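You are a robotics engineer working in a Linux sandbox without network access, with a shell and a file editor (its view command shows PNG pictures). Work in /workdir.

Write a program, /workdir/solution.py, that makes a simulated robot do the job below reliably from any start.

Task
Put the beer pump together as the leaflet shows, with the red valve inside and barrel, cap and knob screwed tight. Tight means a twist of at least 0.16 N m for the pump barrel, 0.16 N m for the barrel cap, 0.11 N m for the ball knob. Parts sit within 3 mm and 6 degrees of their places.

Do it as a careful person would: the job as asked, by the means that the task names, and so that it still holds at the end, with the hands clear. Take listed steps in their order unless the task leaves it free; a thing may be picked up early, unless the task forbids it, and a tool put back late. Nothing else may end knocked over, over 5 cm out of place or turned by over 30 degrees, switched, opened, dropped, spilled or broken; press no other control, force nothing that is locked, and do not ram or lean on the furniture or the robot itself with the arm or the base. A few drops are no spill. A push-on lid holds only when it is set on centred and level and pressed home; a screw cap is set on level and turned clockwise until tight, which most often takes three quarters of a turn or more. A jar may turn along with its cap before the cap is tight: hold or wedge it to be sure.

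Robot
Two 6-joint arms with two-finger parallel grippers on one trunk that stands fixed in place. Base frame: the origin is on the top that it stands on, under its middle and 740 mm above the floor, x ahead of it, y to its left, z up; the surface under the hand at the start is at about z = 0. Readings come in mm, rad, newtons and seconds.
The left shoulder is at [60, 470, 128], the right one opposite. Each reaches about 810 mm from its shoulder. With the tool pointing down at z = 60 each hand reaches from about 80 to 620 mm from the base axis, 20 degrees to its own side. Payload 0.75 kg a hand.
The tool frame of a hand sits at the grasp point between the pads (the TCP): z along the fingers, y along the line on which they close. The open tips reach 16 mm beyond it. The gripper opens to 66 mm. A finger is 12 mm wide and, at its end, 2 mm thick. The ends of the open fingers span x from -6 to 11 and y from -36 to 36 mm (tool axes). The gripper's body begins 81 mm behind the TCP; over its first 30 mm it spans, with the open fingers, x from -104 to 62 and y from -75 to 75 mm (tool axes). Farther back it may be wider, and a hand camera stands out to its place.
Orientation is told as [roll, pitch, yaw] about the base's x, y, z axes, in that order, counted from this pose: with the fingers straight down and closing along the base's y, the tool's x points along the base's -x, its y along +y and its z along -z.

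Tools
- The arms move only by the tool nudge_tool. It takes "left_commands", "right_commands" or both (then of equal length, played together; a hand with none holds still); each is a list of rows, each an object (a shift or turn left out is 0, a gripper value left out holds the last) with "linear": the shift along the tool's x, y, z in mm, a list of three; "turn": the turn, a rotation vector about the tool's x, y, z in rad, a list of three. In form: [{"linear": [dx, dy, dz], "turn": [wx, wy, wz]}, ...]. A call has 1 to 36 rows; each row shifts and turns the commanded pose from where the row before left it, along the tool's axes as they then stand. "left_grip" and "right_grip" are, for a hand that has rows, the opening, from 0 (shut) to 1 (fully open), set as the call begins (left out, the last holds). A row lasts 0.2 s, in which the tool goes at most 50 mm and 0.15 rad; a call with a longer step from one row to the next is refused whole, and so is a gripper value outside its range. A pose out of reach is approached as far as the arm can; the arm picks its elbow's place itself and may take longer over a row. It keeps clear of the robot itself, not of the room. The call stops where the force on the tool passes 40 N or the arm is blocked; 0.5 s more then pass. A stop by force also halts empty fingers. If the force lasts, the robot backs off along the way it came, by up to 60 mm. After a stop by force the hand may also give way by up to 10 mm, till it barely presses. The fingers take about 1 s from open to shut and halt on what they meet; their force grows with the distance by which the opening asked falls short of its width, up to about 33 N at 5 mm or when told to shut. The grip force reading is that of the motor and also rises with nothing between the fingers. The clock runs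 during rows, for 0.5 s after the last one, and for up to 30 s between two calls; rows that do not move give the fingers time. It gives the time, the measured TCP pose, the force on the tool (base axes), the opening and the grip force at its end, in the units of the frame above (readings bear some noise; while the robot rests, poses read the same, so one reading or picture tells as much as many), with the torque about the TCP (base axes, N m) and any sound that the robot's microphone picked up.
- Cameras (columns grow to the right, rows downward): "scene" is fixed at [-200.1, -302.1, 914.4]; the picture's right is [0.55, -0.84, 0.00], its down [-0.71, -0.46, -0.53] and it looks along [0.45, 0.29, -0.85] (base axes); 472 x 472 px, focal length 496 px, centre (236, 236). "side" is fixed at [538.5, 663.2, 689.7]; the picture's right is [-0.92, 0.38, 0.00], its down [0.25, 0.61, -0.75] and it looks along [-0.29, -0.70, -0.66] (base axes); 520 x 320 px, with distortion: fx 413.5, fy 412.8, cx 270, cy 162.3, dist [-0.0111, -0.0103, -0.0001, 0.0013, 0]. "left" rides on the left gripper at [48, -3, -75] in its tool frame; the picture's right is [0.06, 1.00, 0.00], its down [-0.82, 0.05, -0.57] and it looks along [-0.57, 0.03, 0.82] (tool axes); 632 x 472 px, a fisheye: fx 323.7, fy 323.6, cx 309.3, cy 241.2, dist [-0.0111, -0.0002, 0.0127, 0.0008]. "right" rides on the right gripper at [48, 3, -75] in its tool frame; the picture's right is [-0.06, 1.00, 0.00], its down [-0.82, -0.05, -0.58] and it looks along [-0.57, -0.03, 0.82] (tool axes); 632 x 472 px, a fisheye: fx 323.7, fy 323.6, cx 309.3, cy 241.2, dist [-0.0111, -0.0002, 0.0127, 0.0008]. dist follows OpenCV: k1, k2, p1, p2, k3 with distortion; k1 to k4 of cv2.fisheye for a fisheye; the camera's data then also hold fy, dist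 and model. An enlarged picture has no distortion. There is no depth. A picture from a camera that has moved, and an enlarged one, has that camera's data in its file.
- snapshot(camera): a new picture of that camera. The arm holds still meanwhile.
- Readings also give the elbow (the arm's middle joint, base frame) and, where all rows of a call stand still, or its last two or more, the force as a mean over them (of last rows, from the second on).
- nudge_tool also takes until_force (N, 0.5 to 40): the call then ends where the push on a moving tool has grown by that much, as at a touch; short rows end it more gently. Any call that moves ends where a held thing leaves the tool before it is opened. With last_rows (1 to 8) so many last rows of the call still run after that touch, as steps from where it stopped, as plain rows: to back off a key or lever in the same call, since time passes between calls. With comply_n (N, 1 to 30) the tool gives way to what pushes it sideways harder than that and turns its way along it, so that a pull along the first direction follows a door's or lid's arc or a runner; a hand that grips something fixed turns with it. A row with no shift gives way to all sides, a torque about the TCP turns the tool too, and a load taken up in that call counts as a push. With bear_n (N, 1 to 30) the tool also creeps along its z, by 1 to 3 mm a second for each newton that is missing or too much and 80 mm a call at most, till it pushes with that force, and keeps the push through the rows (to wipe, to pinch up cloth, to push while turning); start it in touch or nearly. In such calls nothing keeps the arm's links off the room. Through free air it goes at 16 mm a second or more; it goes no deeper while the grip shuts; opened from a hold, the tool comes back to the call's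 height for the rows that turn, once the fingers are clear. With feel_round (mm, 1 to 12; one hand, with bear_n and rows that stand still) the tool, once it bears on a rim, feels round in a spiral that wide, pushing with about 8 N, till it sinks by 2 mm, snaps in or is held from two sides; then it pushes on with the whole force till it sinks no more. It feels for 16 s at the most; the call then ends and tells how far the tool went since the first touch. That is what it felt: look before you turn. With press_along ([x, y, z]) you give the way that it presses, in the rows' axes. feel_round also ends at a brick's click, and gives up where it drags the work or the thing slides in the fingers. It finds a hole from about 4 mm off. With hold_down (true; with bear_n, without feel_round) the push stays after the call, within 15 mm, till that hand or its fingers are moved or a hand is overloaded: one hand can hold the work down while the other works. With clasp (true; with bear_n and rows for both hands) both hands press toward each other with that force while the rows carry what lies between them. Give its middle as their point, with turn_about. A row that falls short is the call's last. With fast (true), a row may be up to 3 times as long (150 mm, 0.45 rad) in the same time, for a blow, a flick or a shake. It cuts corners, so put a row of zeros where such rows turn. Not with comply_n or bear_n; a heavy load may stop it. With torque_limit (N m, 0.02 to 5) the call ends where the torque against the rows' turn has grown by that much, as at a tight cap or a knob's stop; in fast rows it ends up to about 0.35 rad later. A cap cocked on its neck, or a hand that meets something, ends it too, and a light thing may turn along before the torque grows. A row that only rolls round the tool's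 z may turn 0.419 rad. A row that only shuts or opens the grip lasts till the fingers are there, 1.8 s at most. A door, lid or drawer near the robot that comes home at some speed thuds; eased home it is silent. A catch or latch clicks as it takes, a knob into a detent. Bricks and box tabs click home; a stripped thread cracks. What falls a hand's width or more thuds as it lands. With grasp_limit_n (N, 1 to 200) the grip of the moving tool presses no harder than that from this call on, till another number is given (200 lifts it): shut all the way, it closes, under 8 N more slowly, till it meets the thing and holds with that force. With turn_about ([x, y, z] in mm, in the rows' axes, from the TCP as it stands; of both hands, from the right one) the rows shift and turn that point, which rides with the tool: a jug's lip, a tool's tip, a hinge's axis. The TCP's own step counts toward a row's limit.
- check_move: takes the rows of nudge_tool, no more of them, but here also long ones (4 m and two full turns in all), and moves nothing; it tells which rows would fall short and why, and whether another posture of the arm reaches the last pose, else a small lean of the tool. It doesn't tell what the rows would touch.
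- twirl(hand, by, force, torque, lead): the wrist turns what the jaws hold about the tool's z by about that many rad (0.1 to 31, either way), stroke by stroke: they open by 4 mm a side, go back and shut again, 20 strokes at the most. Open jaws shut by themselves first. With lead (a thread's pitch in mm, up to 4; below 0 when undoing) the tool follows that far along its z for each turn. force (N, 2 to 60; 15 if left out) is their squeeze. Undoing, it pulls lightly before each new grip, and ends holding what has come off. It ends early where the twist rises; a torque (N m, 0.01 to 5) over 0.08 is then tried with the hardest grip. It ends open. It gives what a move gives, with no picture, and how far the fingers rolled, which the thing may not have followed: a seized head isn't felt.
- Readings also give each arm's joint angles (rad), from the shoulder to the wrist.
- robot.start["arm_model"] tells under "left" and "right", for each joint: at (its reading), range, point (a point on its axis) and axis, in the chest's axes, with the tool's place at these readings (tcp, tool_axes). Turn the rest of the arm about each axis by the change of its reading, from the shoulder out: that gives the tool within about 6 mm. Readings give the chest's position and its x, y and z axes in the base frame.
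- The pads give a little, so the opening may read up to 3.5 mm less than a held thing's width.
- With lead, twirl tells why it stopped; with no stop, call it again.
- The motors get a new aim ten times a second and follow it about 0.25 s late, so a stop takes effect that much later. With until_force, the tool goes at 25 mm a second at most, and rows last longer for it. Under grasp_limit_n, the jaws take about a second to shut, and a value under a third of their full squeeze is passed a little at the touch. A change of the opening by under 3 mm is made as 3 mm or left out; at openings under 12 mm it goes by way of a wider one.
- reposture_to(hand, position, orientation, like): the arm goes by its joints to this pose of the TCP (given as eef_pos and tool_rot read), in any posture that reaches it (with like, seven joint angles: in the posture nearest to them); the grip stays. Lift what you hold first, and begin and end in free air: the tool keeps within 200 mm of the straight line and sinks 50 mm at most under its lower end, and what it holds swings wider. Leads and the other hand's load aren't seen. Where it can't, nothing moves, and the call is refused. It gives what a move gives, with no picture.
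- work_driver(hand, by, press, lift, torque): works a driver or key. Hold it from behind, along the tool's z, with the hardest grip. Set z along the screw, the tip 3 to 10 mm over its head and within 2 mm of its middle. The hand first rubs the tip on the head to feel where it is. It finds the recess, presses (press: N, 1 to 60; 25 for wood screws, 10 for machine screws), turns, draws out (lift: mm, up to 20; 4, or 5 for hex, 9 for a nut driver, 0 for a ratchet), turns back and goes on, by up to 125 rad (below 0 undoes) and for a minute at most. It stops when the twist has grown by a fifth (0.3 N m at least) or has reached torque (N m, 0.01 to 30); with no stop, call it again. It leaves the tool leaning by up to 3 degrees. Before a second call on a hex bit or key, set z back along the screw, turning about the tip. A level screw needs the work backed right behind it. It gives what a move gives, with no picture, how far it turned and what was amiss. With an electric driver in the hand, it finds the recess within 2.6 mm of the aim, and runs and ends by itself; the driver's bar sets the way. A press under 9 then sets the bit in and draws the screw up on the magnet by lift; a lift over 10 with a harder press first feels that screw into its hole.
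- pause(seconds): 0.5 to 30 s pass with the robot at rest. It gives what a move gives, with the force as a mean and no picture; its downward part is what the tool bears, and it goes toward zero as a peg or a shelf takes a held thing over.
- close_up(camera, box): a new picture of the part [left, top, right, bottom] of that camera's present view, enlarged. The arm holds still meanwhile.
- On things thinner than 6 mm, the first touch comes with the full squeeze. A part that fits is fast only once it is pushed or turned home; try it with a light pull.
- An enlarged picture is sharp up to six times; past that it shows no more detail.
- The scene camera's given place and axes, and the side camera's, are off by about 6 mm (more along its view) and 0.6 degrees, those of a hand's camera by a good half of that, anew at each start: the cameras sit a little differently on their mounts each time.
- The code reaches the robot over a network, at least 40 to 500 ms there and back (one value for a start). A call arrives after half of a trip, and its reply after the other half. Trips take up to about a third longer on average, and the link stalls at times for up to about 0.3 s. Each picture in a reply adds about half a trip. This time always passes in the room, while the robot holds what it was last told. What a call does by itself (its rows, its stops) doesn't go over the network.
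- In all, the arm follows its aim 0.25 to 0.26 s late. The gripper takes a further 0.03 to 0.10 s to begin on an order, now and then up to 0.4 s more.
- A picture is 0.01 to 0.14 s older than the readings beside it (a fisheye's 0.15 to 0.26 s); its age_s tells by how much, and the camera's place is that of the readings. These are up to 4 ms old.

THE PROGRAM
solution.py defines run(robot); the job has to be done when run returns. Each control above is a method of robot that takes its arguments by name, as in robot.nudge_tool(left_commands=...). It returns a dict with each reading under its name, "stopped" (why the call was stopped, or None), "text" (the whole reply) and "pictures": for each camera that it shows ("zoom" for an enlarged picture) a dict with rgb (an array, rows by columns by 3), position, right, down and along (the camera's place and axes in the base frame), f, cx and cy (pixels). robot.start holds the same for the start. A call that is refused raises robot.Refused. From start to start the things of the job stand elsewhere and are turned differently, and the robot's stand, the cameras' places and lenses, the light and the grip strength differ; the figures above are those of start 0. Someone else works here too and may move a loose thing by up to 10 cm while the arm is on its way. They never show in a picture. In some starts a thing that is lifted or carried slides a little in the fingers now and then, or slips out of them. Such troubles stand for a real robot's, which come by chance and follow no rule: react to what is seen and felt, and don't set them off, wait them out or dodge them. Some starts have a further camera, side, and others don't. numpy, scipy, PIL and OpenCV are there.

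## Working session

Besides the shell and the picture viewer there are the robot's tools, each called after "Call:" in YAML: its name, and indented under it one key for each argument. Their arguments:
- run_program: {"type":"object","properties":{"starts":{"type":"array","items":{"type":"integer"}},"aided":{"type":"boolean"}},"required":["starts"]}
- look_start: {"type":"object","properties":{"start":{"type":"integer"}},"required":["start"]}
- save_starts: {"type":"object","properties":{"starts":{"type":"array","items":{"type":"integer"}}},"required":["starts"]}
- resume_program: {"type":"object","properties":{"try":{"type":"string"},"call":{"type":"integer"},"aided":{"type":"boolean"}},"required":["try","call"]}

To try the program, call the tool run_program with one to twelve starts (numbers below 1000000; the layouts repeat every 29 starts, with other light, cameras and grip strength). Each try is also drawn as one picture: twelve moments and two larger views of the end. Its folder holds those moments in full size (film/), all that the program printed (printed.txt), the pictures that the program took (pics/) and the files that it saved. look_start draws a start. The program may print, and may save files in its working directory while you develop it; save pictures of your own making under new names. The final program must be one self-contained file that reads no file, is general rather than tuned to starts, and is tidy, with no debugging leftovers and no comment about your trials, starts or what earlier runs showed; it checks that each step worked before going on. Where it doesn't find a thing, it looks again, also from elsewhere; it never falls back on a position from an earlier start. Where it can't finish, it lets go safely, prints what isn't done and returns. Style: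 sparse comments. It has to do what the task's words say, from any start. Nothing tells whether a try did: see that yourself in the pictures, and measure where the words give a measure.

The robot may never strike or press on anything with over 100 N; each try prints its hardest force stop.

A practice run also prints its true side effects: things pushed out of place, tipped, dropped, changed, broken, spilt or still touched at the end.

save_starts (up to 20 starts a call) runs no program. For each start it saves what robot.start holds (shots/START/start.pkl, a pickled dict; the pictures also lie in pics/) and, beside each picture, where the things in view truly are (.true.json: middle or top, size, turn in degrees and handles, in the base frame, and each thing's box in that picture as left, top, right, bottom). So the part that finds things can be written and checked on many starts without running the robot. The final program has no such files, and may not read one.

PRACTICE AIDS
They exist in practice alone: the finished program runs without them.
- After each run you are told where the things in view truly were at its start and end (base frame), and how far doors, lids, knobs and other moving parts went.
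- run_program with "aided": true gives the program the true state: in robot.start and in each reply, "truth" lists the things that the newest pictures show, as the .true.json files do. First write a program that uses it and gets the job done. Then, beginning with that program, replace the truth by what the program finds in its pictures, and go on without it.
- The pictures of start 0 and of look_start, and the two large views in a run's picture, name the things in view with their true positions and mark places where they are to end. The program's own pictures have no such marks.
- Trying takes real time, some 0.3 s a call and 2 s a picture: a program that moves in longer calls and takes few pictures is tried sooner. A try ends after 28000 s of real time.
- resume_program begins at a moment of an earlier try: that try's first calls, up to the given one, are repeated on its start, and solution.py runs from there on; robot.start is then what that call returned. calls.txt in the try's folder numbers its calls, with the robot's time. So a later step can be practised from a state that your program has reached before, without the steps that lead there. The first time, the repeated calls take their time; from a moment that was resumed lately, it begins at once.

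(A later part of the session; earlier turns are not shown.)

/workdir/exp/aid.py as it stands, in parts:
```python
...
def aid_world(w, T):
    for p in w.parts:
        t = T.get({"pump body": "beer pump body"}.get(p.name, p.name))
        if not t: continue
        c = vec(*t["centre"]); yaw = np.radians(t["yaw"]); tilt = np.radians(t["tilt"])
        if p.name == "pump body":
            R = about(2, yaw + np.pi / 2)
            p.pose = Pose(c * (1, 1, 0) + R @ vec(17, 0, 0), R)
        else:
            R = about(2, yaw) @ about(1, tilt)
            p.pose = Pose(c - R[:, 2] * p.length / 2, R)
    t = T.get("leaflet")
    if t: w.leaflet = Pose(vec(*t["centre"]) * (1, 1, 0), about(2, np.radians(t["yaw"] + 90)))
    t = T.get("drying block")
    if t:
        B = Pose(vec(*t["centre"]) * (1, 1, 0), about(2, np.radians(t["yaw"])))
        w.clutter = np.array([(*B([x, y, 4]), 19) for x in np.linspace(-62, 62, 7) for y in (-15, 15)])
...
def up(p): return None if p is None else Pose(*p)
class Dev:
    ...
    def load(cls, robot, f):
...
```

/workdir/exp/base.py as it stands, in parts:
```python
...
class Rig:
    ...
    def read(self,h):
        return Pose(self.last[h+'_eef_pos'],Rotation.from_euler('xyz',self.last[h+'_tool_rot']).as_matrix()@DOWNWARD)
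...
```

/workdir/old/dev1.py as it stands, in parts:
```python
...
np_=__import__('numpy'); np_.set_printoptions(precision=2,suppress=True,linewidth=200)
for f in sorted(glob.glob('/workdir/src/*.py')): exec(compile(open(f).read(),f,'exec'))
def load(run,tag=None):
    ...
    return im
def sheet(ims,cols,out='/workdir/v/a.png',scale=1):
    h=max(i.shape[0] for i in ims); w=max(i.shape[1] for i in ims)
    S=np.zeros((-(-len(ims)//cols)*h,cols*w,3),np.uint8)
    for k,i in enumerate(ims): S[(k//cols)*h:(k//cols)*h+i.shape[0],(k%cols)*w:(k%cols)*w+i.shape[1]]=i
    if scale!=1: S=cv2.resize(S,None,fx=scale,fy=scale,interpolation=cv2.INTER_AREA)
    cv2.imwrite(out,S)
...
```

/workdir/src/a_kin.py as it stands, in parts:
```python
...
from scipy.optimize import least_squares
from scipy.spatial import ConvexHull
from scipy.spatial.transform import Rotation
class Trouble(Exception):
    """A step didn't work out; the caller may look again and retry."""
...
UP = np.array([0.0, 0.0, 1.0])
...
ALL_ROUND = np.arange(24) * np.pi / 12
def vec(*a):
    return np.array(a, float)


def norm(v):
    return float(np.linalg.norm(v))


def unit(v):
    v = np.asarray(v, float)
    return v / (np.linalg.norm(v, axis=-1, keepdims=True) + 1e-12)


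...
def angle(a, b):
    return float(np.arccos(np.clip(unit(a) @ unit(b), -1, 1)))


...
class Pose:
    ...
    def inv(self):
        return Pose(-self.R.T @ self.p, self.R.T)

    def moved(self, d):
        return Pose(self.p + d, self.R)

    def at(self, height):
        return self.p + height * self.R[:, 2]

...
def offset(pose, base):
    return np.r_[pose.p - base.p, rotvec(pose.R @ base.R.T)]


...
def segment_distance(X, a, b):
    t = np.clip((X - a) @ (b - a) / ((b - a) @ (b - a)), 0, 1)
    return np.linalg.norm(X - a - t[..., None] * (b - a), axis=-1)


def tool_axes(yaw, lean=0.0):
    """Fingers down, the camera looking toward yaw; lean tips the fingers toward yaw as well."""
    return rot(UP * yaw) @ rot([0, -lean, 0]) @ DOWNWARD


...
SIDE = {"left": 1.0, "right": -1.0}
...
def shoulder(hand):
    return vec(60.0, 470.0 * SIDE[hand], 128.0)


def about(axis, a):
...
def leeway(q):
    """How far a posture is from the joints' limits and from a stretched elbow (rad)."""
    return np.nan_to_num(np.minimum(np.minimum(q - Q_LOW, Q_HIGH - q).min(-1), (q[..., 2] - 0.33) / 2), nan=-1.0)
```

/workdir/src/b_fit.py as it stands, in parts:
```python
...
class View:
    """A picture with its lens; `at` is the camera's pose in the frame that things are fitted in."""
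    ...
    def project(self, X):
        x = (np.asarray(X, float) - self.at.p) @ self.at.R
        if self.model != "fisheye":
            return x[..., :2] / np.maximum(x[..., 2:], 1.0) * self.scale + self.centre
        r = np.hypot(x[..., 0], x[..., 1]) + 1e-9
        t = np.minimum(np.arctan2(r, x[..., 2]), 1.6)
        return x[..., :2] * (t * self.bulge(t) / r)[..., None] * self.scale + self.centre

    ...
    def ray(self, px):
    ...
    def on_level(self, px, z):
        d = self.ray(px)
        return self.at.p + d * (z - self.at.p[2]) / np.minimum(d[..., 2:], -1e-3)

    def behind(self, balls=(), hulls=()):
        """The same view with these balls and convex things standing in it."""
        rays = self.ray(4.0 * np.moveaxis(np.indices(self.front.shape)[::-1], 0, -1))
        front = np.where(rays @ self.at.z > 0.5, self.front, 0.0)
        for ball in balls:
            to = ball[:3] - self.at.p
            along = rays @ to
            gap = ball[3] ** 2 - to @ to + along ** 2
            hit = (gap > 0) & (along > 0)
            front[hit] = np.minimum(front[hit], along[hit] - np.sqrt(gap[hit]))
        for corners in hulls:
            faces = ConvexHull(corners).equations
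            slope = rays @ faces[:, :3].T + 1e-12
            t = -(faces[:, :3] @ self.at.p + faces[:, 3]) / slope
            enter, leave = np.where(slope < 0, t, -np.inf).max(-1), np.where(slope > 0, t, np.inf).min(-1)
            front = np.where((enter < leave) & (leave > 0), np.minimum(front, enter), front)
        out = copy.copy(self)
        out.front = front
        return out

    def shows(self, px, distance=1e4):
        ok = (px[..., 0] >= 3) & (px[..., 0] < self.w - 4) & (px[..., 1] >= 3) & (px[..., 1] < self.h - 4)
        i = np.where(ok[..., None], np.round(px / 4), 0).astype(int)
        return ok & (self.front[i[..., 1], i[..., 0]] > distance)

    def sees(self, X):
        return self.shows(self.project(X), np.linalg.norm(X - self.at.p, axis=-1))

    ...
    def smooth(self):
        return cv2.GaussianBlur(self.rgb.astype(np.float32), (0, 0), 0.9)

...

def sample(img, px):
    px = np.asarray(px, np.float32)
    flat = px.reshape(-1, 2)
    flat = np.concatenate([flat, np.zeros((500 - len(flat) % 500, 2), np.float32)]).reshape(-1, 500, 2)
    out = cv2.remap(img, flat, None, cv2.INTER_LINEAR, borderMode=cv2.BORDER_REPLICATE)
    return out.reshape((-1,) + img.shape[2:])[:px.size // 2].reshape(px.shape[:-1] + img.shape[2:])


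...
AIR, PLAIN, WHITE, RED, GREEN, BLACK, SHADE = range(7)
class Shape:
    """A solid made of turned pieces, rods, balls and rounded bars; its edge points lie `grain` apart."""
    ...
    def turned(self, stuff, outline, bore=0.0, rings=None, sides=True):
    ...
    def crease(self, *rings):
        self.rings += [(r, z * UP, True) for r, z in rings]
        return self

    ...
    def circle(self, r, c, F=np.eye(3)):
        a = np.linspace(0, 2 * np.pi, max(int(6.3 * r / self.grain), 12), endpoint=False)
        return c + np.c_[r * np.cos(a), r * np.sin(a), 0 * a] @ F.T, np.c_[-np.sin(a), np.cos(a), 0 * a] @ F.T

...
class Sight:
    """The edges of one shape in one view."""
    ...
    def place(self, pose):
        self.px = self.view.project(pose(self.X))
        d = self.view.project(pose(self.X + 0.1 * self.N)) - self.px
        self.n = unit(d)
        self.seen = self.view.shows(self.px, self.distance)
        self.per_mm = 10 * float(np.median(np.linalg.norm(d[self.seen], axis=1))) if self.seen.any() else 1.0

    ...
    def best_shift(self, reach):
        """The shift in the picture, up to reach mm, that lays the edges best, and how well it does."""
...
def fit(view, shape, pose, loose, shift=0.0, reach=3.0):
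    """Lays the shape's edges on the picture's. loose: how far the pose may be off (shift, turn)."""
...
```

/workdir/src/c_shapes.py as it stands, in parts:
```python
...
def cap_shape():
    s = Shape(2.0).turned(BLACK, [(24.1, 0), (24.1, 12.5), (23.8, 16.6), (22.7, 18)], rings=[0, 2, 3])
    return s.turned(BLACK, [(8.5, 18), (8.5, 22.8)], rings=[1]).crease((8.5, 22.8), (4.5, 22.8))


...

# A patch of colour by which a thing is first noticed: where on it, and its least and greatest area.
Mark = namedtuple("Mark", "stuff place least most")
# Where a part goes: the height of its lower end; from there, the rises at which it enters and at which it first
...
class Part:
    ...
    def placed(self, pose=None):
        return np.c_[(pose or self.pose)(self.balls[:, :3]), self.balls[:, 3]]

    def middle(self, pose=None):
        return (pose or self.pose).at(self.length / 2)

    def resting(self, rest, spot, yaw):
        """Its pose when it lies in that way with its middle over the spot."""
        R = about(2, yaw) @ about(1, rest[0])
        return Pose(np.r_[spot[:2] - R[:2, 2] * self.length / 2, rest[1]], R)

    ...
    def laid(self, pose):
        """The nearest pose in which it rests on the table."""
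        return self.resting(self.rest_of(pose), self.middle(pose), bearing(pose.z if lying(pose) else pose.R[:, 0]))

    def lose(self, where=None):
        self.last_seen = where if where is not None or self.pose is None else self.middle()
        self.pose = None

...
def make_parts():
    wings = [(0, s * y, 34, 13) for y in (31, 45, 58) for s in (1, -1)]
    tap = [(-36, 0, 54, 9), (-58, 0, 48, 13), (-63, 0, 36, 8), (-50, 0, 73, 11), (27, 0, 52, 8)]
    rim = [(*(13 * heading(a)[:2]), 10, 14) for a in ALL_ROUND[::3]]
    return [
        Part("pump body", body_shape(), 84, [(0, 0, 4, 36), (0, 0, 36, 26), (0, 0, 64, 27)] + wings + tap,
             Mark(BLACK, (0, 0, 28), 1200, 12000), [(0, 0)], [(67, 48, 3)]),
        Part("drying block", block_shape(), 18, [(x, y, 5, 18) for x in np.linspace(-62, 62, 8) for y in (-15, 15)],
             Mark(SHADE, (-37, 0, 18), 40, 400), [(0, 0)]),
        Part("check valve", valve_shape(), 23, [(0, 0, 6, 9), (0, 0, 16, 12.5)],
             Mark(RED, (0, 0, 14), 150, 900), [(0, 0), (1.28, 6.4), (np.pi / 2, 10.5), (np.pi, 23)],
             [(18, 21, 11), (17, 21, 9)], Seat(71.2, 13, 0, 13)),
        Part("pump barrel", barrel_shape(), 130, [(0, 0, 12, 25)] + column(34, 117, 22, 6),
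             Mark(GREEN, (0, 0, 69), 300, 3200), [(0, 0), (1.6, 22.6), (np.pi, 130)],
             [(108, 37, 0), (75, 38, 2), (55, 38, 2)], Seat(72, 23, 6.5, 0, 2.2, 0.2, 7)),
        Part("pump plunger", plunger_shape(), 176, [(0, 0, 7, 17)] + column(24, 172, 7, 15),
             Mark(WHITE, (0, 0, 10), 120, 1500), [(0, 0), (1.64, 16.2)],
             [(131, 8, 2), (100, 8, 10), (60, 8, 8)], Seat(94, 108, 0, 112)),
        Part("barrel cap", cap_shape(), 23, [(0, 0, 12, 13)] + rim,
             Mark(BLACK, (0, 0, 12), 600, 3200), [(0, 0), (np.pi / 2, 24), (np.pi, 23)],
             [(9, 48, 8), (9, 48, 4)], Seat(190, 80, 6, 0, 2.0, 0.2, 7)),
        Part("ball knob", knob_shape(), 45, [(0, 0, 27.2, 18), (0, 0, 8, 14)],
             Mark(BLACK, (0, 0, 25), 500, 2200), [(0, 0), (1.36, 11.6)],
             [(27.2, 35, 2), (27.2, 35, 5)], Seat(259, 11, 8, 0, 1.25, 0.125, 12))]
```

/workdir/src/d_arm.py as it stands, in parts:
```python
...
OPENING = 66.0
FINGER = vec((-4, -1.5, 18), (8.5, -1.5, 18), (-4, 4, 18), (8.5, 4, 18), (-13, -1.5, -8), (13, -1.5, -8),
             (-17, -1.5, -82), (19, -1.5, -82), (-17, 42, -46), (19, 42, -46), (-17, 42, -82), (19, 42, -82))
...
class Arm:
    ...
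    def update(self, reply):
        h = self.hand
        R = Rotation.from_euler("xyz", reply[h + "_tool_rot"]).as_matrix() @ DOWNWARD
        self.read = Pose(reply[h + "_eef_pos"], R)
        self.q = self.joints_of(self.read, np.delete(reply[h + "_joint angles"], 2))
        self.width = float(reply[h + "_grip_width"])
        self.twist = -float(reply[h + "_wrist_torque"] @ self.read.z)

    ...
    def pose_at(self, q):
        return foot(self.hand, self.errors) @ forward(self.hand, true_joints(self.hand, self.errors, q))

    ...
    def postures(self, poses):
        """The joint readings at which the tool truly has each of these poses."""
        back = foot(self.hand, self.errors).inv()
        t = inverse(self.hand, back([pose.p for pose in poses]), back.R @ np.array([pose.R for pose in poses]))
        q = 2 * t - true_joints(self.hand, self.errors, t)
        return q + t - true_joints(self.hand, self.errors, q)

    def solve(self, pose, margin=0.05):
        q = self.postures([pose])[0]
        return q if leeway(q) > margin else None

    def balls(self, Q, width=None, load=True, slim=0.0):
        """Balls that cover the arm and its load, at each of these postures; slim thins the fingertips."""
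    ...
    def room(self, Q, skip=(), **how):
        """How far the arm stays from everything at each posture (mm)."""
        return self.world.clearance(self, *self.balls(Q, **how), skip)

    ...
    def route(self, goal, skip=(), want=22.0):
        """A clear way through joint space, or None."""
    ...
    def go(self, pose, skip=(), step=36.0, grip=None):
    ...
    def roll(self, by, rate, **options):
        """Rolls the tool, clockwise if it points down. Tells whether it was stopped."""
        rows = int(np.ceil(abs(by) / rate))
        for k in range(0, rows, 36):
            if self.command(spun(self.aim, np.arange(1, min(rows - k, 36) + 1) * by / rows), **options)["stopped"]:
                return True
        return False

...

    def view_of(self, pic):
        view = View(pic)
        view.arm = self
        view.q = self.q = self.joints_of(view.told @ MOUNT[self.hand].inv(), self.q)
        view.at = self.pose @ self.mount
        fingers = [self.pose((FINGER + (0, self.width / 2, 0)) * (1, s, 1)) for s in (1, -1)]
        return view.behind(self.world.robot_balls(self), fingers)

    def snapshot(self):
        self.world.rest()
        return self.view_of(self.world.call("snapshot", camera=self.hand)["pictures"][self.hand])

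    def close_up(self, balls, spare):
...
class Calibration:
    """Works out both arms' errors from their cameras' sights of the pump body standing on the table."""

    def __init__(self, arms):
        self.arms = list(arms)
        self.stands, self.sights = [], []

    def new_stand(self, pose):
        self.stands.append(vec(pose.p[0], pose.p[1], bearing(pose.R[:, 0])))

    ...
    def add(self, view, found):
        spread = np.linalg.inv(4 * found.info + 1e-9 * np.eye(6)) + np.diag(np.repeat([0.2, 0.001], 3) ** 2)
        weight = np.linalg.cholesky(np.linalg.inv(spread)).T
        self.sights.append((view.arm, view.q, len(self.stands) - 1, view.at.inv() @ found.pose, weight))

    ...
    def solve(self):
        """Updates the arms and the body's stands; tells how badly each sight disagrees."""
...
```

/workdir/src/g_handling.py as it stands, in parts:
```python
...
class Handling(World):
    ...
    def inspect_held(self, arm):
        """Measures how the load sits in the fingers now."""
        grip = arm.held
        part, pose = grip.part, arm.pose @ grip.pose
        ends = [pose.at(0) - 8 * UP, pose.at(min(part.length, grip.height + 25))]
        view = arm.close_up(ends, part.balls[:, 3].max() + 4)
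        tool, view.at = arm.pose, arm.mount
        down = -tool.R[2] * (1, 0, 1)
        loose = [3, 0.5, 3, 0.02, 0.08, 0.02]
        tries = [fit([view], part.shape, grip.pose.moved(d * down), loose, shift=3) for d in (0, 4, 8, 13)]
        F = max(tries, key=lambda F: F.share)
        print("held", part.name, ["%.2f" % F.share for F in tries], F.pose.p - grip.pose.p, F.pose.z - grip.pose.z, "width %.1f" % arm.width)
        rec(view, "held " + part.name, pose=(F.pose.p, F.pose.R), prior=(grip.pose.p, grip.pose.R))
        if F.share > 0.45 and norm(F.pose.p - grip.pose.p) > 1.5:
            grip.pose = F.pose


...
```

```bash
cd /workdir && cat > src/e_world.py <<'E'


# ---------------------------------------------------------------- the table and what is on it

# The leaflet is a tent of card: half its depth, half its width, and its height.
LEAFLET = vec(96.5, 210, 265)


class World:
    def __init__(self, robot):
        self.robot, self.start = robot, robot.start
        self.resting = True
        self.rng = np.random.default_rng(1)
        self.arms = [Arm(self, hand) for hand in SIDE]
        self.calibration = Calibration(self.arms)
        self.parts = make_parts()
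        self.body, self.block, self.valve, self.barrel, self.plunger, self.cap, self.knob = self.parts
        self.leaflet = None
        self.doubt = 45.0
        self.ceiling = 0.0
        self.reserved = np.zeros((0, 4))
        self.posts = [(vec(0, 0, 0), vec(0, 0, 45), 47), (vec(0, 0, 0), vec(-200, 0, 700), 32)]
        for hand in SIDE:
            under = shoulder(hand) * (1, 1, 0)
            self.posts += [(under, shoulder(hand), 62), (under - 101 * UP, under - 100 * UP, 150)]

    def call(self, name, **arguments):
        try:
            reply = getattr(self.robot, name)(**arguments)
        except self.robot.Refused as refusal:
            raise Trouble("a call was refused: %s" % refusal)
        if "clock" in reply:
            for arm in self.arms:
                arm.update(reply)
            self.resting = name == "pause"
        return reply

    def rest(self):
        """Lets the arms come to a standstill, so that readings and pictures agree."""
        if not self.resting:
            self.call("pause", seconds=0.7)

    def other(self, arm):
        return self.arms[arm is self.arms[0]]

    def standing(self):
        held = [arm.held.part for arm in self.arms if arm.held]
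        return [part for part in self.parts if part.pose and part not in held]

    def obstacles(self, skip=()):
        return np.concatenate([np.zeros((0, 4))] + [part.placed() for part in self.standing() if part not in skip])

    def robot_balls(self, arm):
        """What of the robot this arm's camera may see, beyond its own fingers."""
        other = self.other(arm)
        X, radii = other.balls(other.q, load=False)
        posts = [(*x, r) for a, b, r in self.posts for x in np.linspace(a, b, int(norm(b - a) / r) + 2)]
        return np.r_[np.c_[X[0], radii + 3 + self.doubt / 2], posts]

    def leaflet_distance(self, X):
        if self.leaflet is None:
            return np.full(X.shape[:-1], 1e3)
        x, y, z = np.moveaxis(np.abs(self.leaflet.inv()(X)), -1, 0)
        beyond = np.stack([0.94 * (x - LEAFLET[0]) + 0.34 * z, y - LEAFLET[1], z - LEAFLET[2]], -1)
        return np.linalg.norm(np.maximum(beyond, 0), axis=-1) + np.minimum(beyond.max(-1), 0) - 8 - self.doubt

    def clearance(self, arm, X, radii, skip):
        """For each set of balls, its least distance from the room, the things and the other arm."""
        d = np.minimum.reduce([self.leaflet_distance(X), X[..., 2] - self.ceiling, 720 - np.abs(X[..., :2]).max(-1)])
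        for a, b, r in self.posts:
            d[:, :-3] = np.minimum(d[:, :-3], segment_distance(X[:, :-3], a, b) - r)
        d[:, -3:] += self.ceiling
        B, other = np.r_[self.obstacles(skip), self.reserved], self.other(arm)
        if other not in skip:
            Y, r = other.balls(other.q)
            B = np.r_[B, np.c_[Y[0], r + 4 + self.doubt / 3]]
        B = B[np.all((B[:, :3] > X.min((0, 1)) - 130) & (B[:, :3] < X.max((0, 1)) + 130), 1)]
        if len(B):
            d = np.minimum(d, (cdist(X.reshape(-1, 3), B[:, :3]) - B[:, 3]).min(1).reshape(d.shape))
        return (d - radii).min(1)

    def free_radius(self, spots, skip=()):
        """How much bare table there is round each spot."""
        X, B = spots * (1, 1, 0) + 15 * UP, self.obstacles(skip)
        gaps = [self.leaflet_distance(X) - 20] + [segment_distance(X, a, b) - r - 30 for a, b, r in self.posts]
        return np.min(gaps + list((cdist(X[:, :2], B[:, :2]) - B[:, 3]).T), 0)

    def park(self, arm):
        if norm((arm.pose.p - shoulder(arm.hand))[:2]) > 230 or arm.pose.p[2] < 260:
            arm.go(Pose([150, 350 * SIDE[arm.hand], 300], tool_axes(-0.9 * SIDE[arm.hand], 0.3)), grip=None if arm.held else OPENING)

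    def lookouts(self, arm, targets, near, far, leans=(-0.45, 0.9), count=600, want=30.0):
        """Random clear postures from which the arm's camera has one of the targets in sight, beside the fingers."""
        rng, poses, mount, targets = self.rng, [], arm.mount, np.atleast_2d(targets)
        for target in targets[rng.integers(len(targets), size=count)]:
            R = tool_axes(rng.uniform(-np.pi, np.pi), rng.uniform(*leans)) @ about(0, rng.normal(0, 0.2))
            sight = R @ mount.R @ unit(vec(rng.uniform(-0.25, 0.25), rng.uniform(-0.42, -0.22), 1))
            poses.append(Pose(target - sight * rng.uniform(near, far) - R @ mount.p, R))
        Q = arm.postures(poses)
        Q = Q[leeway(Q) > 0.12]
        return Q[arm.room(Q) > want] if len(Q) else Q


def spots(step):
    """A grid over the part of the table that the arms can work on."""
    x, y = np.meshgrid(np.arange(50, 580, step), np.arange(-420, 421, step))
    return np.c_[x.ravel(), y.ravel(), np.zeros(x.size)]


def tour(Q, start, count):
    """Some of these postures, as unlike as can be, in an order that is quick to visit."""
    picks = [np.argmin(np.abs(Q - start).max(1))]
    W = Q * (3, 2, 2, 1.5, 1.5, 0.6)
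    while len(picks) < min(count, len(Q)):
        picks.append(np.argmax(cdist(W, W[picks]).min(1)))
    way = [picks.pop(0)]
    while picks:
        way.append(picks.pop(np.argmin(np.abs(Q[picks] - Q[way[-1]]).max(1))))
    return Q[way]
E
sed -i 's/^from scipy.spatial import ConvexHull$/from scipy.spatial import ConvexHull\nfrom scipy.spatial.distance import cdist/' src/a_kin.py
cat > src/f_senses.py <<'E'


# ---------------------------------------------------------------- finding things

def colours(view):
    """Per pixel: the log of each colour against the table's, whether the table shows there, and its area (mm²)."""
    X = view.on_level(np.moveaxis(np.indices((view.h, view.w))[::-1], 0, -1), 10.0)
    table = view.sees(X) & (X[..., 0] > -10) & (X[..., 0] < 640) & (np.abs(X[..., 1]) < 470)
    log = np.log(view.smooth + 3)
    wood = table & (view.smooth[..., 0] > 1.25 * view.smooth[..., 2])
    log -= np.median(log[wood if wood.sum() > 3000 else ...].reshape(-1, 3), 0)
    return np.moveaxis(log, 2, 0), table, np.square(X - view.at.p).sum(2) / view.f ** 2


def patches(view, marks):
    """For each mark, the middles of the patches of colour that could be it."""
    (r, g, b), table, area = colours(view)
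    masks = {RED: r - g > 0.55, GREEN: g - r > 0.4, WHITE: (b - r > 0.25) & (g > -0.3),
             BLACK: ((g < -0.55) & (b - r > 0.1)) | (g < -1.3),
             SHADE: (g - cv2.GaussianBlur(g, (0, 0), 12) < -0.3) & (b - r < 0.15)}
    out = []
    for mark in marks:
        mask = cv2.morphologyEx(np.uint8(masks[mark.stuff] & table), cv2.MORPH_OPEN, np.ones((3, 3)))
        size = int(mark.gap / np.sqrt(np.median(area[table]) if table.any() else 1)) | 1
        count, labels, _, middles = cv2.connectedComponentsWithStats(cv2.dilate(mask, np.ones((size, size))))
        areas = np.bincount(labels.ravel(), (area * mask).ravel(), count)
        out.append([middles[k] for k in np.argsort(-areas) if k and mark.least < areas[k] < mark.most][:6])
    return out


def identify(view, part, px, doubt):
    """The best fit among all the ways that the part can lie with its mark at this pixel."""
    tries = []
    for rest in part.rests:
        for yaw in ALL_ROUND if 1 < rest[0] < 2 or not part.seat else [0.0]:
            pose = part.resting(rest, np.zeros(2), yaw)
            mark = pose(part.mark.place)
            pose = pose.moved(view.on_level(px, mark[2]) - mark)
            tries.append((Sight(view, part.shape, pose).best_shift(part.mark.reach)[1], pose, rest))
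    fits = []
    for rest in part.rests:
        for _, pose, _ in sorted((t for t in tries if t[2] is rest), key=lambda t: -t[0])[:3]:
            fits.append(fit(view, part.shape, pose, on_table(15, doubt), part.mark.reach, 4.0))
    return max(fits, key=lambda F: F.score * (1.05 if F.pose.z[2] > 0.9 else 1))


def on_table(slide, doubt=0.0):
    """How loosely a thing's pose is known if it stands on the table."""
    return vec(slide, slide, 0.6, 0.01, 0.01, 0.2) + doubt * vec(0.5, 0.5, 0.3, 0.002, 0.002, 0)


def find_leaflet(views):
    """The pose that lays the outline of the leaflet's front best between paper and wood."""
    corners = LEAFLET * ((-1, -1, 0), (-1, 1, 0), (0, 1, 1), (0, -1, 1))
    t = np.linspace(0.04, 0.96, 12)[:, None]
    rims = [(corners[0], corners[1]), (corners[1], corners[2]), (corners[0], corners[3])]
    edge = np.concatenate([a + t * (b - a) for a, b in rims])
    inward = np.repeat(unit([corners[3] - corners[0], corners[0] - corners[1], corners[1] - corners[0]]), len(t), 0)
    paper = []
    for view in views:
        r, g, b = colours(view)[0]
        paper.append(cv2.dilate(np.float32(np.clip((b - r - 0.15) / 0.15, 0, 1) * (g > -0.45)), np.ones((3, 3))))
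    best = vec(550, 0, 0)
    for counts, step, gap in (((9, 14, 6), vec(22, 25, 0.11), 22), ((4, 4, 4), vec(7, 8, 0.035), 9), ((3, 3, 3), vec(2, 2.5, 0.01), 4)):
        G = best + step * np.stack(np.meshgrid(*(np.arange(-n, n + 1) for n in counts)), -1).reshape(-1, 3)
        score = np.zeros(len(G))
        for view, pale in zip(views, paper):
            X = [G[:, None] * (1, 1, 0) + (edge + s * gap * inward) @ about(2, -G[:, 2]) for s in (1, -1)]
            inner, outer = (sample(pale, view.project(x)) for x in X)
            score += ((inner * (1 - outer) - 0.5 * (1 - inner)) * view.sees(X[0]) * view.sees(X[1])).sum(1)
        best, top = G[np.argmax(score)], score.max()
    return Pose(best * (1, 1, 0), about(2, best[2])) if top > 2 else None


class Senses(World):
    def __init__(self, robot):
        super().__init__(robot)
        self.overviews = [arm.view_of(self.start["pictures"][arm.hand]) for arm in self.arms]
        self.leaflet = find_leaflet(self.overviews)

    def review_leaflet(self):
        for view in self.overviews:
            view.at = view.arm.pose_at(view.q) @ view.arm.mount
        self.leaflet = find_leaflet(self.overviews[:8]) or self.leaflet

    def unexplained(self, view, skip=()):
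        """The view without what is known to be in it."""
        signs = vec(*((x, y, 0) for x in (1, -1) for y in (1, -1)), (0, 1, 1), (0, -1, 1))
        tent = [self.leaflet((LEAFLET + 4) * signs - 5 * UP)] if self.leaflet else []
        return view.behind(self.obstacles(skip + (self.block,)) + (0, 0, 0, 2), tent)

    def spot(self, view, part, middles):
        """Tries the patches for the part, and checks the likeliest in a close-up. Gives that and its fit, or None."""
        fits = [identify(view, part, px, self.doubt) for px in middles]
        for F in sorted((F for F in fits if F.share > 0.4 and F.shown > 0.4), key=lambda F: -F.score)[:2]:
            near = self.unexplained(view.arm.close_up(part.placed(F.pose), 14), (part,))
            F = identify(near, part, near.project(F.pose(part.mark.place)), self.doubt)
            if F.share > 0.52 and F.shown > 0.5:
                part.pose = part.laid(F.pose)
                return near, F
        return None

    def scan(self, view, wanted):
        for part in wanted:
            if not part.pose:
                bare = self.unexplained(view)
                self.spot(bare, part, patches(bare, [part.mark])[0])

    def survey(self, wanted):
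        """Looks over the table, from one place after another, till these things are found."""
        cells = spots(30) + 10 * UP
        cells = cells[self.free_radius(cells, self.parts) > -35]
        looked = np.zeros(len(cells))
        for k in range(22):
            missing = [part for part in wanted if not part.pose]
            if not missing or (k > 9 and missing == [self.block]):
                break
            self.ceiling = 190 if any(part.length > 100 and not part.pose for part in self.parts) else 70
            worth = 0.3 ** looked * (1 + sum(8 * np.exp(-np.square((cells - part.last_seen)[:, :2] / 110).sum(1))
                                             for part in missing if part.last_seen is not None))
            targets, options = cells[self.rng.choice(len(cells), 200, p=worth / worth.sum())], []
            for arm, lens in zip(self.arms, self.lenses):
                for q in self.lookouts(arm, targets, 220, 400, (-0.35, 0.45), 500):
                    lens.at = arm.pose_at(q) @ arm.mount
                    options.append((worth @ well_seen(lens, cells) * (1 - 0.06 * np.abs(q - arm.q).max()), arm, q))
            for _, arm, q in sorted(options, key=lambda o: -o[0])[:4]:
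                if arm.route(q):
                    self.park(self.other(arm))
                    arm.go(q, grip=OPENING)
                    view = arm.snapshot()
                    self.overviews.append(view)
                    self.scan(view, missing)
                    looked += well_seen(view, cells)
                    break
        self.ceiling = 0
        for part in wanted:
            if not part.pose and part is not self.block:
                raise Trouble("the %s can't be found" % part.name)

    @cached_property
    def lenses(self):
        return [View(self.start["pictures"][arm.hand], arm.mount).behind((), arm.fingers(OPENING)) for arm in self.arms]

    def sight_body(self, arm):
        """Adds the arm's present sight of the pump body to the calibration."""
        body, known = self.body, self.calibration.count(arm)
        spare = 12 if known >= 5 else 30
        if known:
            view = self.unexplained(arm.close_up(body.placed(), spare), (body,))
            F = fit(view, body.shape, body.pose, on_table(10, 45), spare, 4.0)
        if not known or F.share < 0.5:
            bare = self.unexplained(arm.snapshot(), (body,))
            self.overviews.append(bare)
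            before, found = body.pose, self.spot(bare, body, patches(bare, [body.mark])[0])
            if not found:
                return
            view, F = found
            if norm(body.pose.p - before.p) > (spare if known else 120):
                self.calibration.new_stand(body.pose)
        if F.shown > 0.6:
            self.calibration.add(view, F)
        if known < 4:
            self.calibration.solve()
        body.pose = self.calibration.body

    def calibrate(self, count, ceiling):
        """Looks at the pump body from many sides, to learn where the hands and their cameras truly are."""
        self.calibration.new_stand(self.body.pose)
        for arm in self.arms:
            self.park(self.other(arm))
            self.ceiling, goal = ceiling, self.calibration.count(arm) + count
            for _ in range(3):
                Q = self.lookouts(arm, self.body.pose.at(50), ceiling + 100, ceiling + 230, count=2000)
                for q in tour(Q, arm.q, goal - self.calibration.count(arm)) if len(Q) else ():
                    if arm.route(q):
                        arm.go(q, grip=OPENING)
                        self.sight_body(arm)
                if self.calibration.count(arm) >= goal - 1:
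                    break
            else:
                self.ceiling = 0
                raise Trouble("the %s camera doesn't make out the pump body" % arm.hand)
            misses = self.calibration.solve()
            print("cal", arm.hand, misses.round(0), self.calibration.body.p)  #dbg
            self.body.pose = self.calibration.body
        self.ceiling = self.doubt = 0

    def inspect(self, arm, part):
        """Measures a thing on the table from close by."""
        view = self.unexplained(arm.close_up(part.placed(), 12), (part,))
        F = fit(view, part.shape, part.pose, on_table(5), 9)
        print("inspect", part.name, "%.2f %.2f" % (F.share, F.shown), offset(F.pose, part.pose)[:3])  #dbg
        if F.share < 0.45:
            part.lose()
            self.scan(arm.snapshot(), [part])
            self.survey([part])
            return False
        before, part.pose = part.pose, part.laid(F.pose)
        return norm(part.middle() - part.middle(before)) < 7 and angle(part.pose.z, before.z) < 0.15

    def inspect_held(self, arm, view=None):
        """Measures how the load sits in the fingers now."""
        grip, part = arm.held, arm.held.part
        view = copy.copy(view or arm.close_up(part.placed(arm.pose @ grip.pose), 12))
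        view.at, down = arm.mount, -arm.pose.R[2] * (1, 0, 1)
        tilt = 0.003 if part is self.knob else 0.08
        fits = [fit(view, part.shape, grip.pose.moved(d * down), [3, 0.5, 3, 0.01, tilt, 0.02], 3) for d in (0, 4, 8, 13, -5)]
        F = max(fits, key=lambda F: F.share)
        print("held", part.name, ["%.2f" % F.share for F in fits], F.pose.p - grip.pose.p, F.pose.z - grip.pose.z)  #dbg
        if F.share > 0.45:
            grip.pose = F.pose


def well_seen(view, cells):
    """The cells that lie near enough, steeply enough below the camera, and with room round them in the picture."""
    to = cells - view.at.p
    whole = view.sees(cells[:, None] + vec((22, 0, 0), (-22, 0, 0), (0, 22, 0), (0, -22, 0))).all(1)
    return whole & (np.linalg.norm(to, axis=1) < 470) & (unit(to)[:, 2] < -0.65)
E
python - <<'E'
s=open('/workdir/src/d_arm.py').read()
s=s.replace('''        fingers = [self.pose((FINGER + (0, self.width / 2, 0)) * (1, s, 1)) for s in (1, -1)]
        return view.behind(self.world.robot_balls(self), fingers)
''','''        return view.behind(self.world.robot_balls(self), map(self.pose, self.fingers(self.width)))
''')
s=s.replace('''    def view_of(self, pic):''','''    @staticmethod
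    def fingers(width):
        return [(FINGER + (0, width / 2, 0)) * (1, s, 1) for s in (1, -1)]

    def view_of(self, pic):''')
open('/workdir/src/d_arm.py','w').write(s)
s=open('/workdir/src/c_shapes.py').read()
s=s.replace('''# A patch of colour by which a thing is first noticed: where on it, and its least and greatest area.
Mark = namedtuple("Mark", "stuff place least most")''','''# A patch of colour by which a thing is first noticed: where on it and within what reach, its least and greatest
# area, and the gaps that it may have.
Mark = namedtuple("Mark", "stuff place reach least most gap", defaults=(4,))''')
s=s.replace("Mark(BLACK, (0, 0, 28), 1200, 12000)","Mark(BLACK, (0, 0, 28), 30, 900, 9000, 30)")
s=s.replace("Mark(SHADE, (-37, 0, 18), 40, 400)","Mark(SHADE, (-37, 0, 18), 6, 40, 400)")
s=s.replace("Mark(RED, (0, 0, 14), 150, 900)","Mark(RED, (0, 0, 14), 6, 150, 900)")
s=s.replace("Mark(GREEN, (0, 0, 69), 300, 3200)","Mark(GREEN, (0, 0, 69), 12, 300, 3200)")
s=s.replace("Mark(WHITE, (0, 0, 10), 120, 1500)","Mark(WHITE, (0, 0, 10), 10, 120, 1500, 10)")
s=s.replace("Mark(BLACK, (0, 0, 12), 600, 3200)","Mark(BLACK, (0, 0, 12), 10, 600, 3400)")
s=s.replace("Mark(BLACK, (0, 0, 25), 500, 2200)","Mark(BLACK, (0, 0, 25), 10, 500, 2200)")
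s=s.replace('''    s = Shape(2.0).turned(BLACK, [(24.1, 0), (24.1, 12.5), (23.8, 16.6), (22.7, 18)], rings=[0, 2, 3])
''','''    s = Shape(2.0).turned(BLACK, [(24.1, 0), (24.1, 12.5)], bore=18.5, rings=[0]).crease((18.5, 0))
    s.turned(BLACK, [(24.1, 12.5), (23.8, 16.6), (22.7, 18)], rings=[1, 2])
''')
open('/workdir/src/c_shapes.py','w').write(s)
E
mv src/g_handling.py old/g_old.py
cat > dev.py <<'E'
import pickle,glob,os,sys,json,time
np_=__import__('numpy'); np_.set_printoptions(precision=2,suppress=True,linewidth=200)
for f in sorted(glob.glob('/workdir/src/*.py')): exec(compile(open(f).read(),f,'exec'))
def draw(view,shape,pose,im=None,gamma=1,r=18):
    if im is None: im=(255*(view.rgb[...,::-1]/255.)**gamma).astype(np.uint8).copy()
    s=Sight(view,shape,pose)
    for p,k,ok in zip(s.px,s.known,s.seen):
        if ok: cv2.circle(im,tuple(int(x) for x in np.round(p*16)),r,(0,255,255) if k else (255,80,0),-1,cv2.LINE_AA,4)
    return im
def sheet(ims,cols,out='/workdir/v/a.png',scale=1):
    h=max(i.shape[0] for i in ims); w=max(i.shape[1] for i in ims)
    S=np.zeros((-(-len(ims)//cols)*h,cols*w,3),np.uint8)
    for k,i in enumerate(ims): S[(k//cols)*h:(k//cols)*h+i.shape[0],(k%cols)*w:(k%cols)*w+i.shape[1]]=i
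    if scale!=1: S=cv2.resize(S,None,fx=scale,fy=scale,interpolation=cv2.INTER_AREA)
    cv2.imwrite(out,S)
def label(im,t,y=22):
    cv2.putText(im,str(t),(5,y),0,0.6,(0,0,0),4);cv2.putText(im,str(t),(5,y),0,0.6,(255,255,255),1); return im
class Still:
    Refused=ValueError
    def __init__(s,n): s.start=pickle.load(open(f'/workdir/shots/{n}/start.pkl','rb'))
def truth(n):
    T={}
    for f in glob.glob(f'/workdir/shots/{n}/pics/*.true.json'):
        for t in json.load(open(f))['things']: T[t['name']]=t
    return T
def true_pose(p,T):
    t=T.get({"pump body":"beer pump body"}.get(p.name,p.name))
    if not t: return None
    c=vec(*t['centre']); yaw=np.radians(t['yaw']); tilt=np.radians(t['tilt'])
    if p.name=='pump body':
        R=about(2,yaw+np.pi/2); return Pose(c*(1,1,0)+R@vec(17,0,0),R)
    R=about(2,yaw)@about(1,tilt); return Pose(c-R[:,2]*p.length/2,R)
def true_leaflet(T):
    t=T['leaflet']; return Pose(vec(*t['centre'])*(1,1,0),about(2,np.radians(t['yaw']+90)))
E
cat > /tmp/t1.py <<'E'
exec(open('/workdir/dev.py').read())
ims=[]
for n in range(29):
    t0=time.time(); w=Senses(Still(n)); T=truth(n); L=true_leaflet(T)
    print(n,'leaflet',w.leaflet and offset(w.leaflet,L)[[0,1,5]],'%.1fs'%(time.time()-t0))
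    for v in w.overviews:
        im=v.rgb[...,::-1].copy()
        c=w.leaflet(LEAFLET*((-1,-1,0),(-1,1,0),(0,1,1),(0,-1,1)))
        for a,b in zip(c,np.roll(c,1,0)): cv2.polylines(im,[v.project(np.linspace(a,b,20)).astype(np.int32)],False,(255,0,0),2)
        ims.append(label(im,n))
sheet(ims,8,scale=.38)
E
python /tmp/t1.py
```

```text
0 leaflet [ -2.   -17.5   -0.07] 1.5s
1 leaflet [  3.   -11.    -0.03] 1.2s
2 leaflet [ 11.   -25.    -0.02] 1.2s
3 leaflet [11.    2.5  -0.01] 1.3s
4 leaflet [ 4.   21.    0.09] 1.3s
5 leaflet [-15.     3.    -0.12] 1.4s
6 leaflet [ -1.   -36.5   -0.09] 1.5s
7 leaflet [-2.   -6.5  -0.07] 1.3s
8 leaflet [ 7.    8.   -0.03] 1.3s
9 leaflet [-13.    15.     0.17] 1.3s
10 leaflet [15.    9.5   0.07] 1.4s
11 leaflet [ -8.   -32.5   -0.02] 1.2s
12 leaflet [ 16.   -30.5   -0.08] 1.0s
13 leaflet [-1.    8.5   0.11] 0.9s
14 leaflet [-10.   -6.5  -0. ] 0.8s
15 leaflet None 1.2sTraceback (most recent call last):
  File "/tmp/t1.py", line 8, in <module>
    c=w.leaflet(LEAFLET*((-1,-1,0),(-1,1,0),(0,1,1),(0,-1,1)))
TypeError: 'NoneType' object is not callable
```

```bash
cd /workdir && cat > /tmp/t2.py <<'E'
exec(open('/workdir/dev.py').read())
ims=[]
for n in (15,9,18,6):
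    w=Senses(Still(n)); T=truth(n); L=true_leaflet(T); print(L.p)
    for v in w.overviews:
        (r,g,b),table,area=colours(v)
        im=v.rgb[...,::-1].copy()
        c=L(LEAFLET*((-1,-1,0),(-1,1,0),(0,1,1),(0,-1,1)))
        for a,bb in zip(c,np.roll(c,1,0)): cv2.polylines(im,[v.project(np.linspace(a,bb,20)).astype(np.int32)],False,(255,0,0),2)
        ims.append(label(im,n))
        p=np.clip((b - r - 0.15) / 0.15, 0, 1) * (g > -0.45)
        ims.append(np.dstack([np.uint8(p*255),np.uint8(np.clip(b-r+.2,0,1)*255),np.uint8(cv2.resize(np.float32(v.front<1e4),(632+8,472+8))[:472,:632]*120)]))
sheet(ims,4,scale=.7)
E
python /tmp/t2.py
```

```text
[592. 204.   0.]
[637. 151.   0.]
[599. 167.   0.]
[603. 122.   0.]
```

View /workdir/v/a.png

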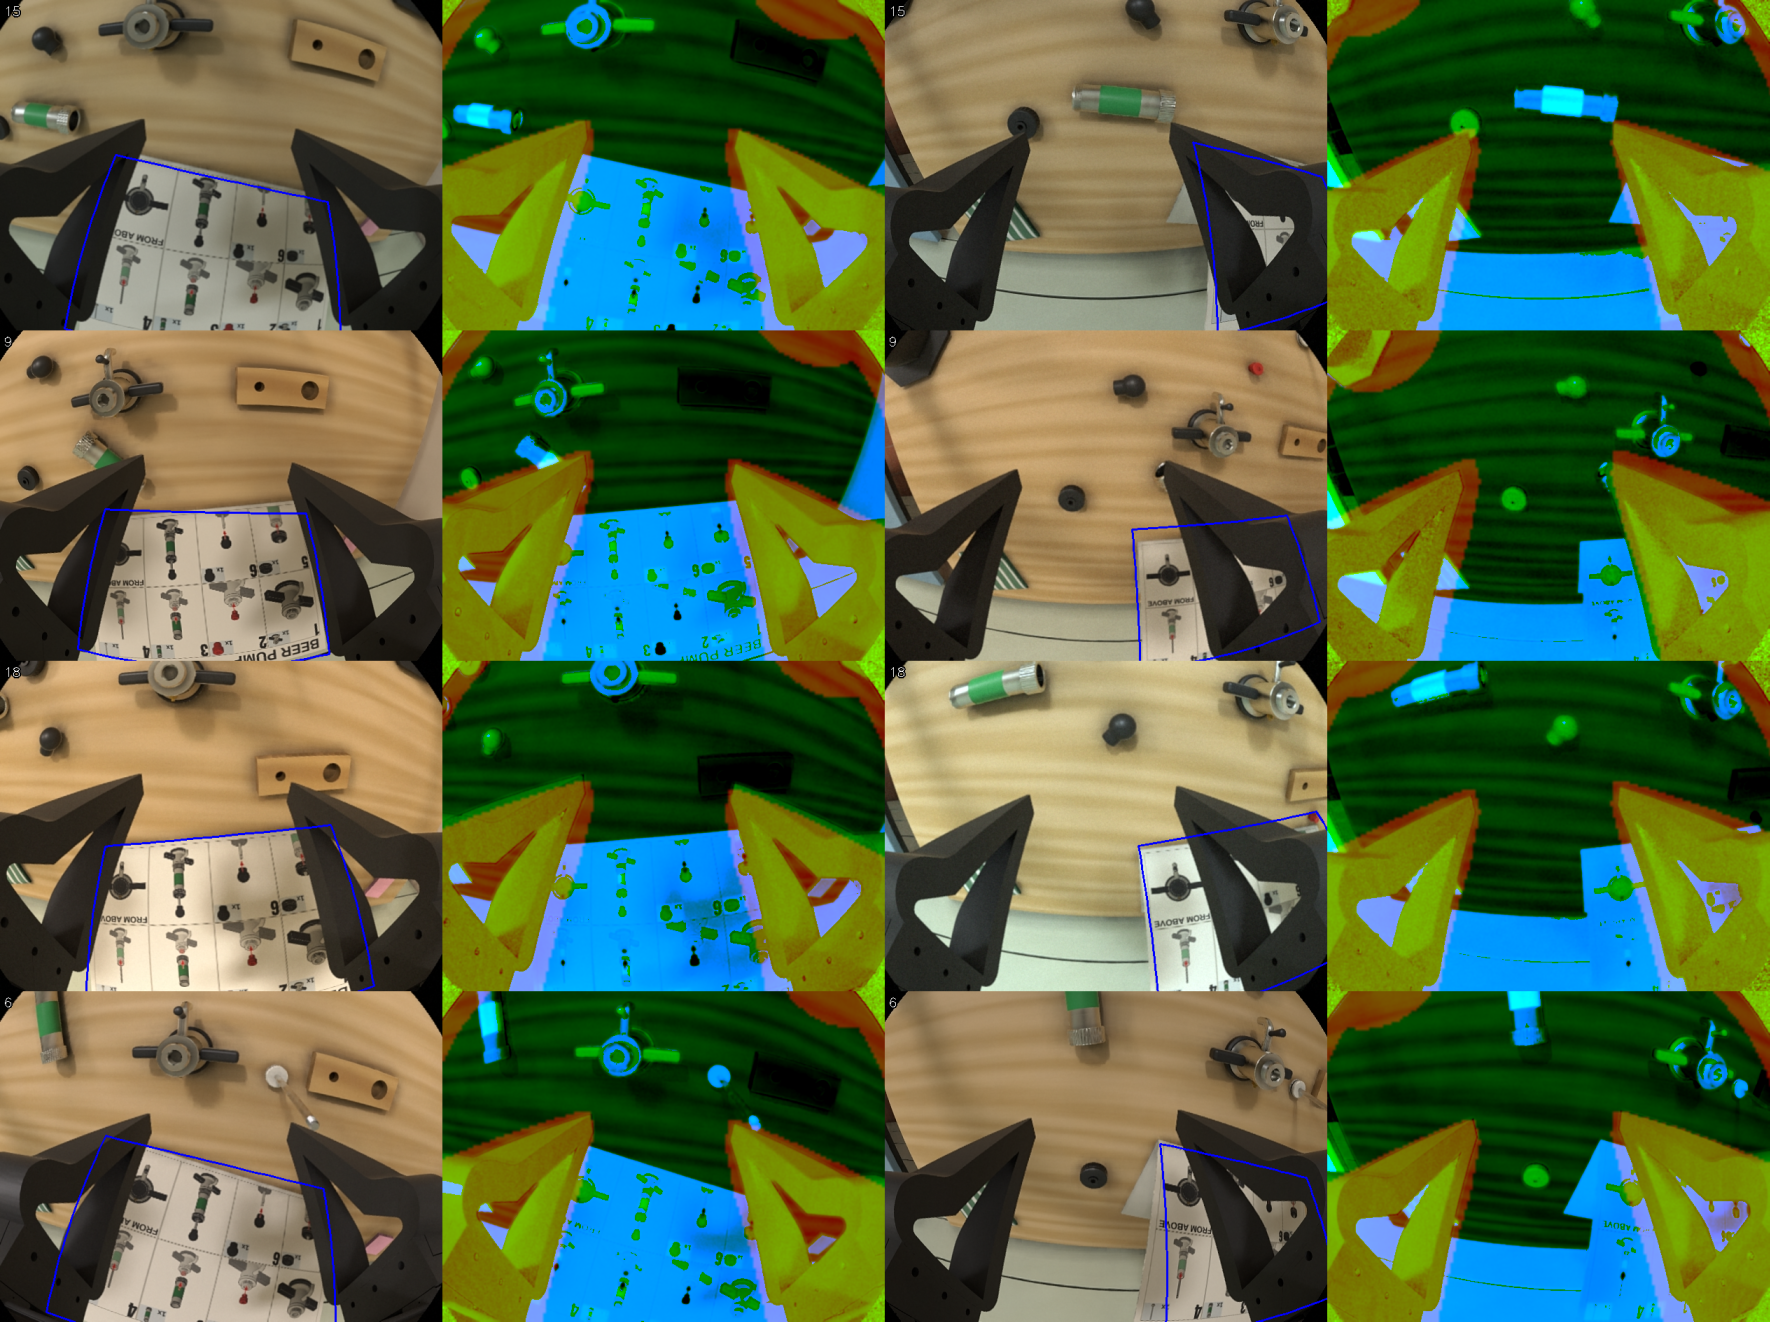

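```bash
cd /workdir && python - <<'E'
s=open('/workdir/src/f_senses.py').read()
a=s.index('def find_leaflet'); b=s.index('class Senses')
s=s[:a]+'''def find_leaflet(views):
    """The pose at which the leaflet covers the most of paper and the least of wood."""
    eyes, rays, votes = [], [], []
    for view in views:
        px = np.moveaxis(np.mgrid[0:view.h:7, 0:view.w:7][::-1], 0, -1)
        r, g, b = colours(view)[0][:, ::7, ::7]
        X = view.on_level(px, 0.0)
        vote = np.where(b - r > 0.2, (g > -0.6) & (X[..., 0] < 730) & (np.abs(X[..., 1]) < 540), -1.0 * (b - r < 0.1))
        use = view.shows(px) & (vote != 0) & (X[..., 0] > 300)
        eyes.append(np.tile(view.at.p, (use.sum(), 1)))
        rays.append(view.ray(px[use]))
        votes.append(vote[use])
    eyes, rays, votes = map(np.concatenate, (eyes, rays, votes))
    faces = np.unique(ConvexHull(TENT).equations.round(6), axis=0)

    def score(place):
        R = about(2, place[2])
        return votes @ np.isfinite(entry(faces, (eyes - place * (1, 1, 0)) @ R, rays @ R))

    best = max((vec(x, y, 0) for x in range(440, 720, 55) for y in range(-300, 301, 75)), key=score)
    for step in vec(24, 32, 0.1) * 0.8 ** np.arange(14)[:, None]:
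        best = max((best + step * (np.array(d) - 1) for d in np.ndindex(3, 3, 3)), key=score)
    return Pose(best * (1, 1, 0), about(2, best[2])) if score(best) > 40 else None


'''+s[b:]
s=s.replace('''        signs = vec(*((x, y, 0) for x in (1, -1) for y in (1, -1)), (0, 1, 1), (0, -1, 1))
        tent = [self.leaflet((LEAFLET + 4) * signs - 5 * UP)] if self.leaflet else []
''','''        tent = [self.leaflet(1.02 * TENT)] if self.leaflet else []
''')
open('/workdir/src/f_senses.py','w').write(s)
s=open('/workdir/src/e_world.py').read()
s=s.replace('''LEAFLET = vec(96.5, 210, 265)
''','''LEAFLET = vec(96.5, 210, 265)
TENT = LEAFLET * ((-1, -1, 0), (-1, 1, 0), (1, -1, 0), (1, 1, 0), (0, -1, 1), (0, 1, 1))
''')
open('/workdir/src/e_world.py','w').write(s)
s=open('/workdir/src/b_fit.py').read()
a=s.index('            faces = ConvexHull(corners)'); b=s.index('        out = copy.copy(self)\n        out.front')
s=s[:a]+'''            front = np.minimum(front, entry(ConvexHull(corners).equations, self.at.p, rays))
'''+s[b:]
s=s.replace('''def sample(img, px):''','''def entry(faces, eye, rays):
    """How far along each ray a convex solid begins; infinite where the ray misses it."""
    slope = rays @ faces[:, :3].T + 1e-12
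    t = -(eye @ faces[:, :3].T + faces[:, 3]) / slope
    enter, leave = np.where(slope < 0, t, -np.inf).max(-1), np.where(slope > 0, t, np.inf).min(-1)
    return np.where((enter < leave) & (leave > 0), enter, np.inf)


def sample(img, px):''')
open('/workdir/src/b_fit.py','w').write(s)
E
python /tmp/t1.py
```

```text
0 leaflet [ -0.29 -16.46  -0.07] 1.4s
1 leaflet [ 8.81 -7.48  0.01] 1.3s
2 leaflet [ 0.1  -4.2  -0.01] 1.3s
3 leaflet [5.64 2.26 0.03] 1.2s
4 leaflet [-12.    15.61  -0.02] 1.4s
5 leaflet [-16.26   1.64  -0.14] 1.0s
6 leaflet [  5.32 -17.82  -0.09] 1.3s
7 leaflet [-1.86  1.   -0.04] 1.3s
8 leaflet [ 3.05  8.09 -0.  ] 1.4s
9 leaflet [-11.58  16.4    0.15] 0.9s
10 leaflet [14.23  0.36  0.04] 1.0s
11 leaflet [-0.29  0.76 -0.03] 1.1s
12 leaflet [ 19.42 -13.55  -0.05] 0.9s
13 leaflet [-2.35  6.84  0.11] 0.8s
14 leaflet [-9.78  5.45  0.02] 1.1s
15 leaflet [-2.64 56.27 -0.  ] 1.1s
16 leaflet [  4.94 -21.72   0.06] 1.1s
17 leaflet [-12.3   -1.14   0.1 ] 1.1s
18 leaflet [ 0.9  -6.85 -0.01] 1.1s
19 leaflet [18.75  9.85  0.1 ] 0.8s
20 leaflet [-12.54   3.01  -0.09] 0.9s
21 leaflet [ 4.14 20.18 -0.  ] 0.9s
22 leaflet [10.68 16.15 -0.06] 0.9s
23 leaflet [ -4.61 -20.42   0.02] 1.4s
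24 leaflet [15.17  8.42  0.02] 1.0s
25 leaflet [ 15.98 -16.14  -0.11] 1.3s
26 leaflet [-1.87 15.47 -0.01] 1.2s
27 leaflet [12.14 65.25 -0.02] 1.4s
28 leaflet [ -3.81 -10.09   0.01] 1.2s
```

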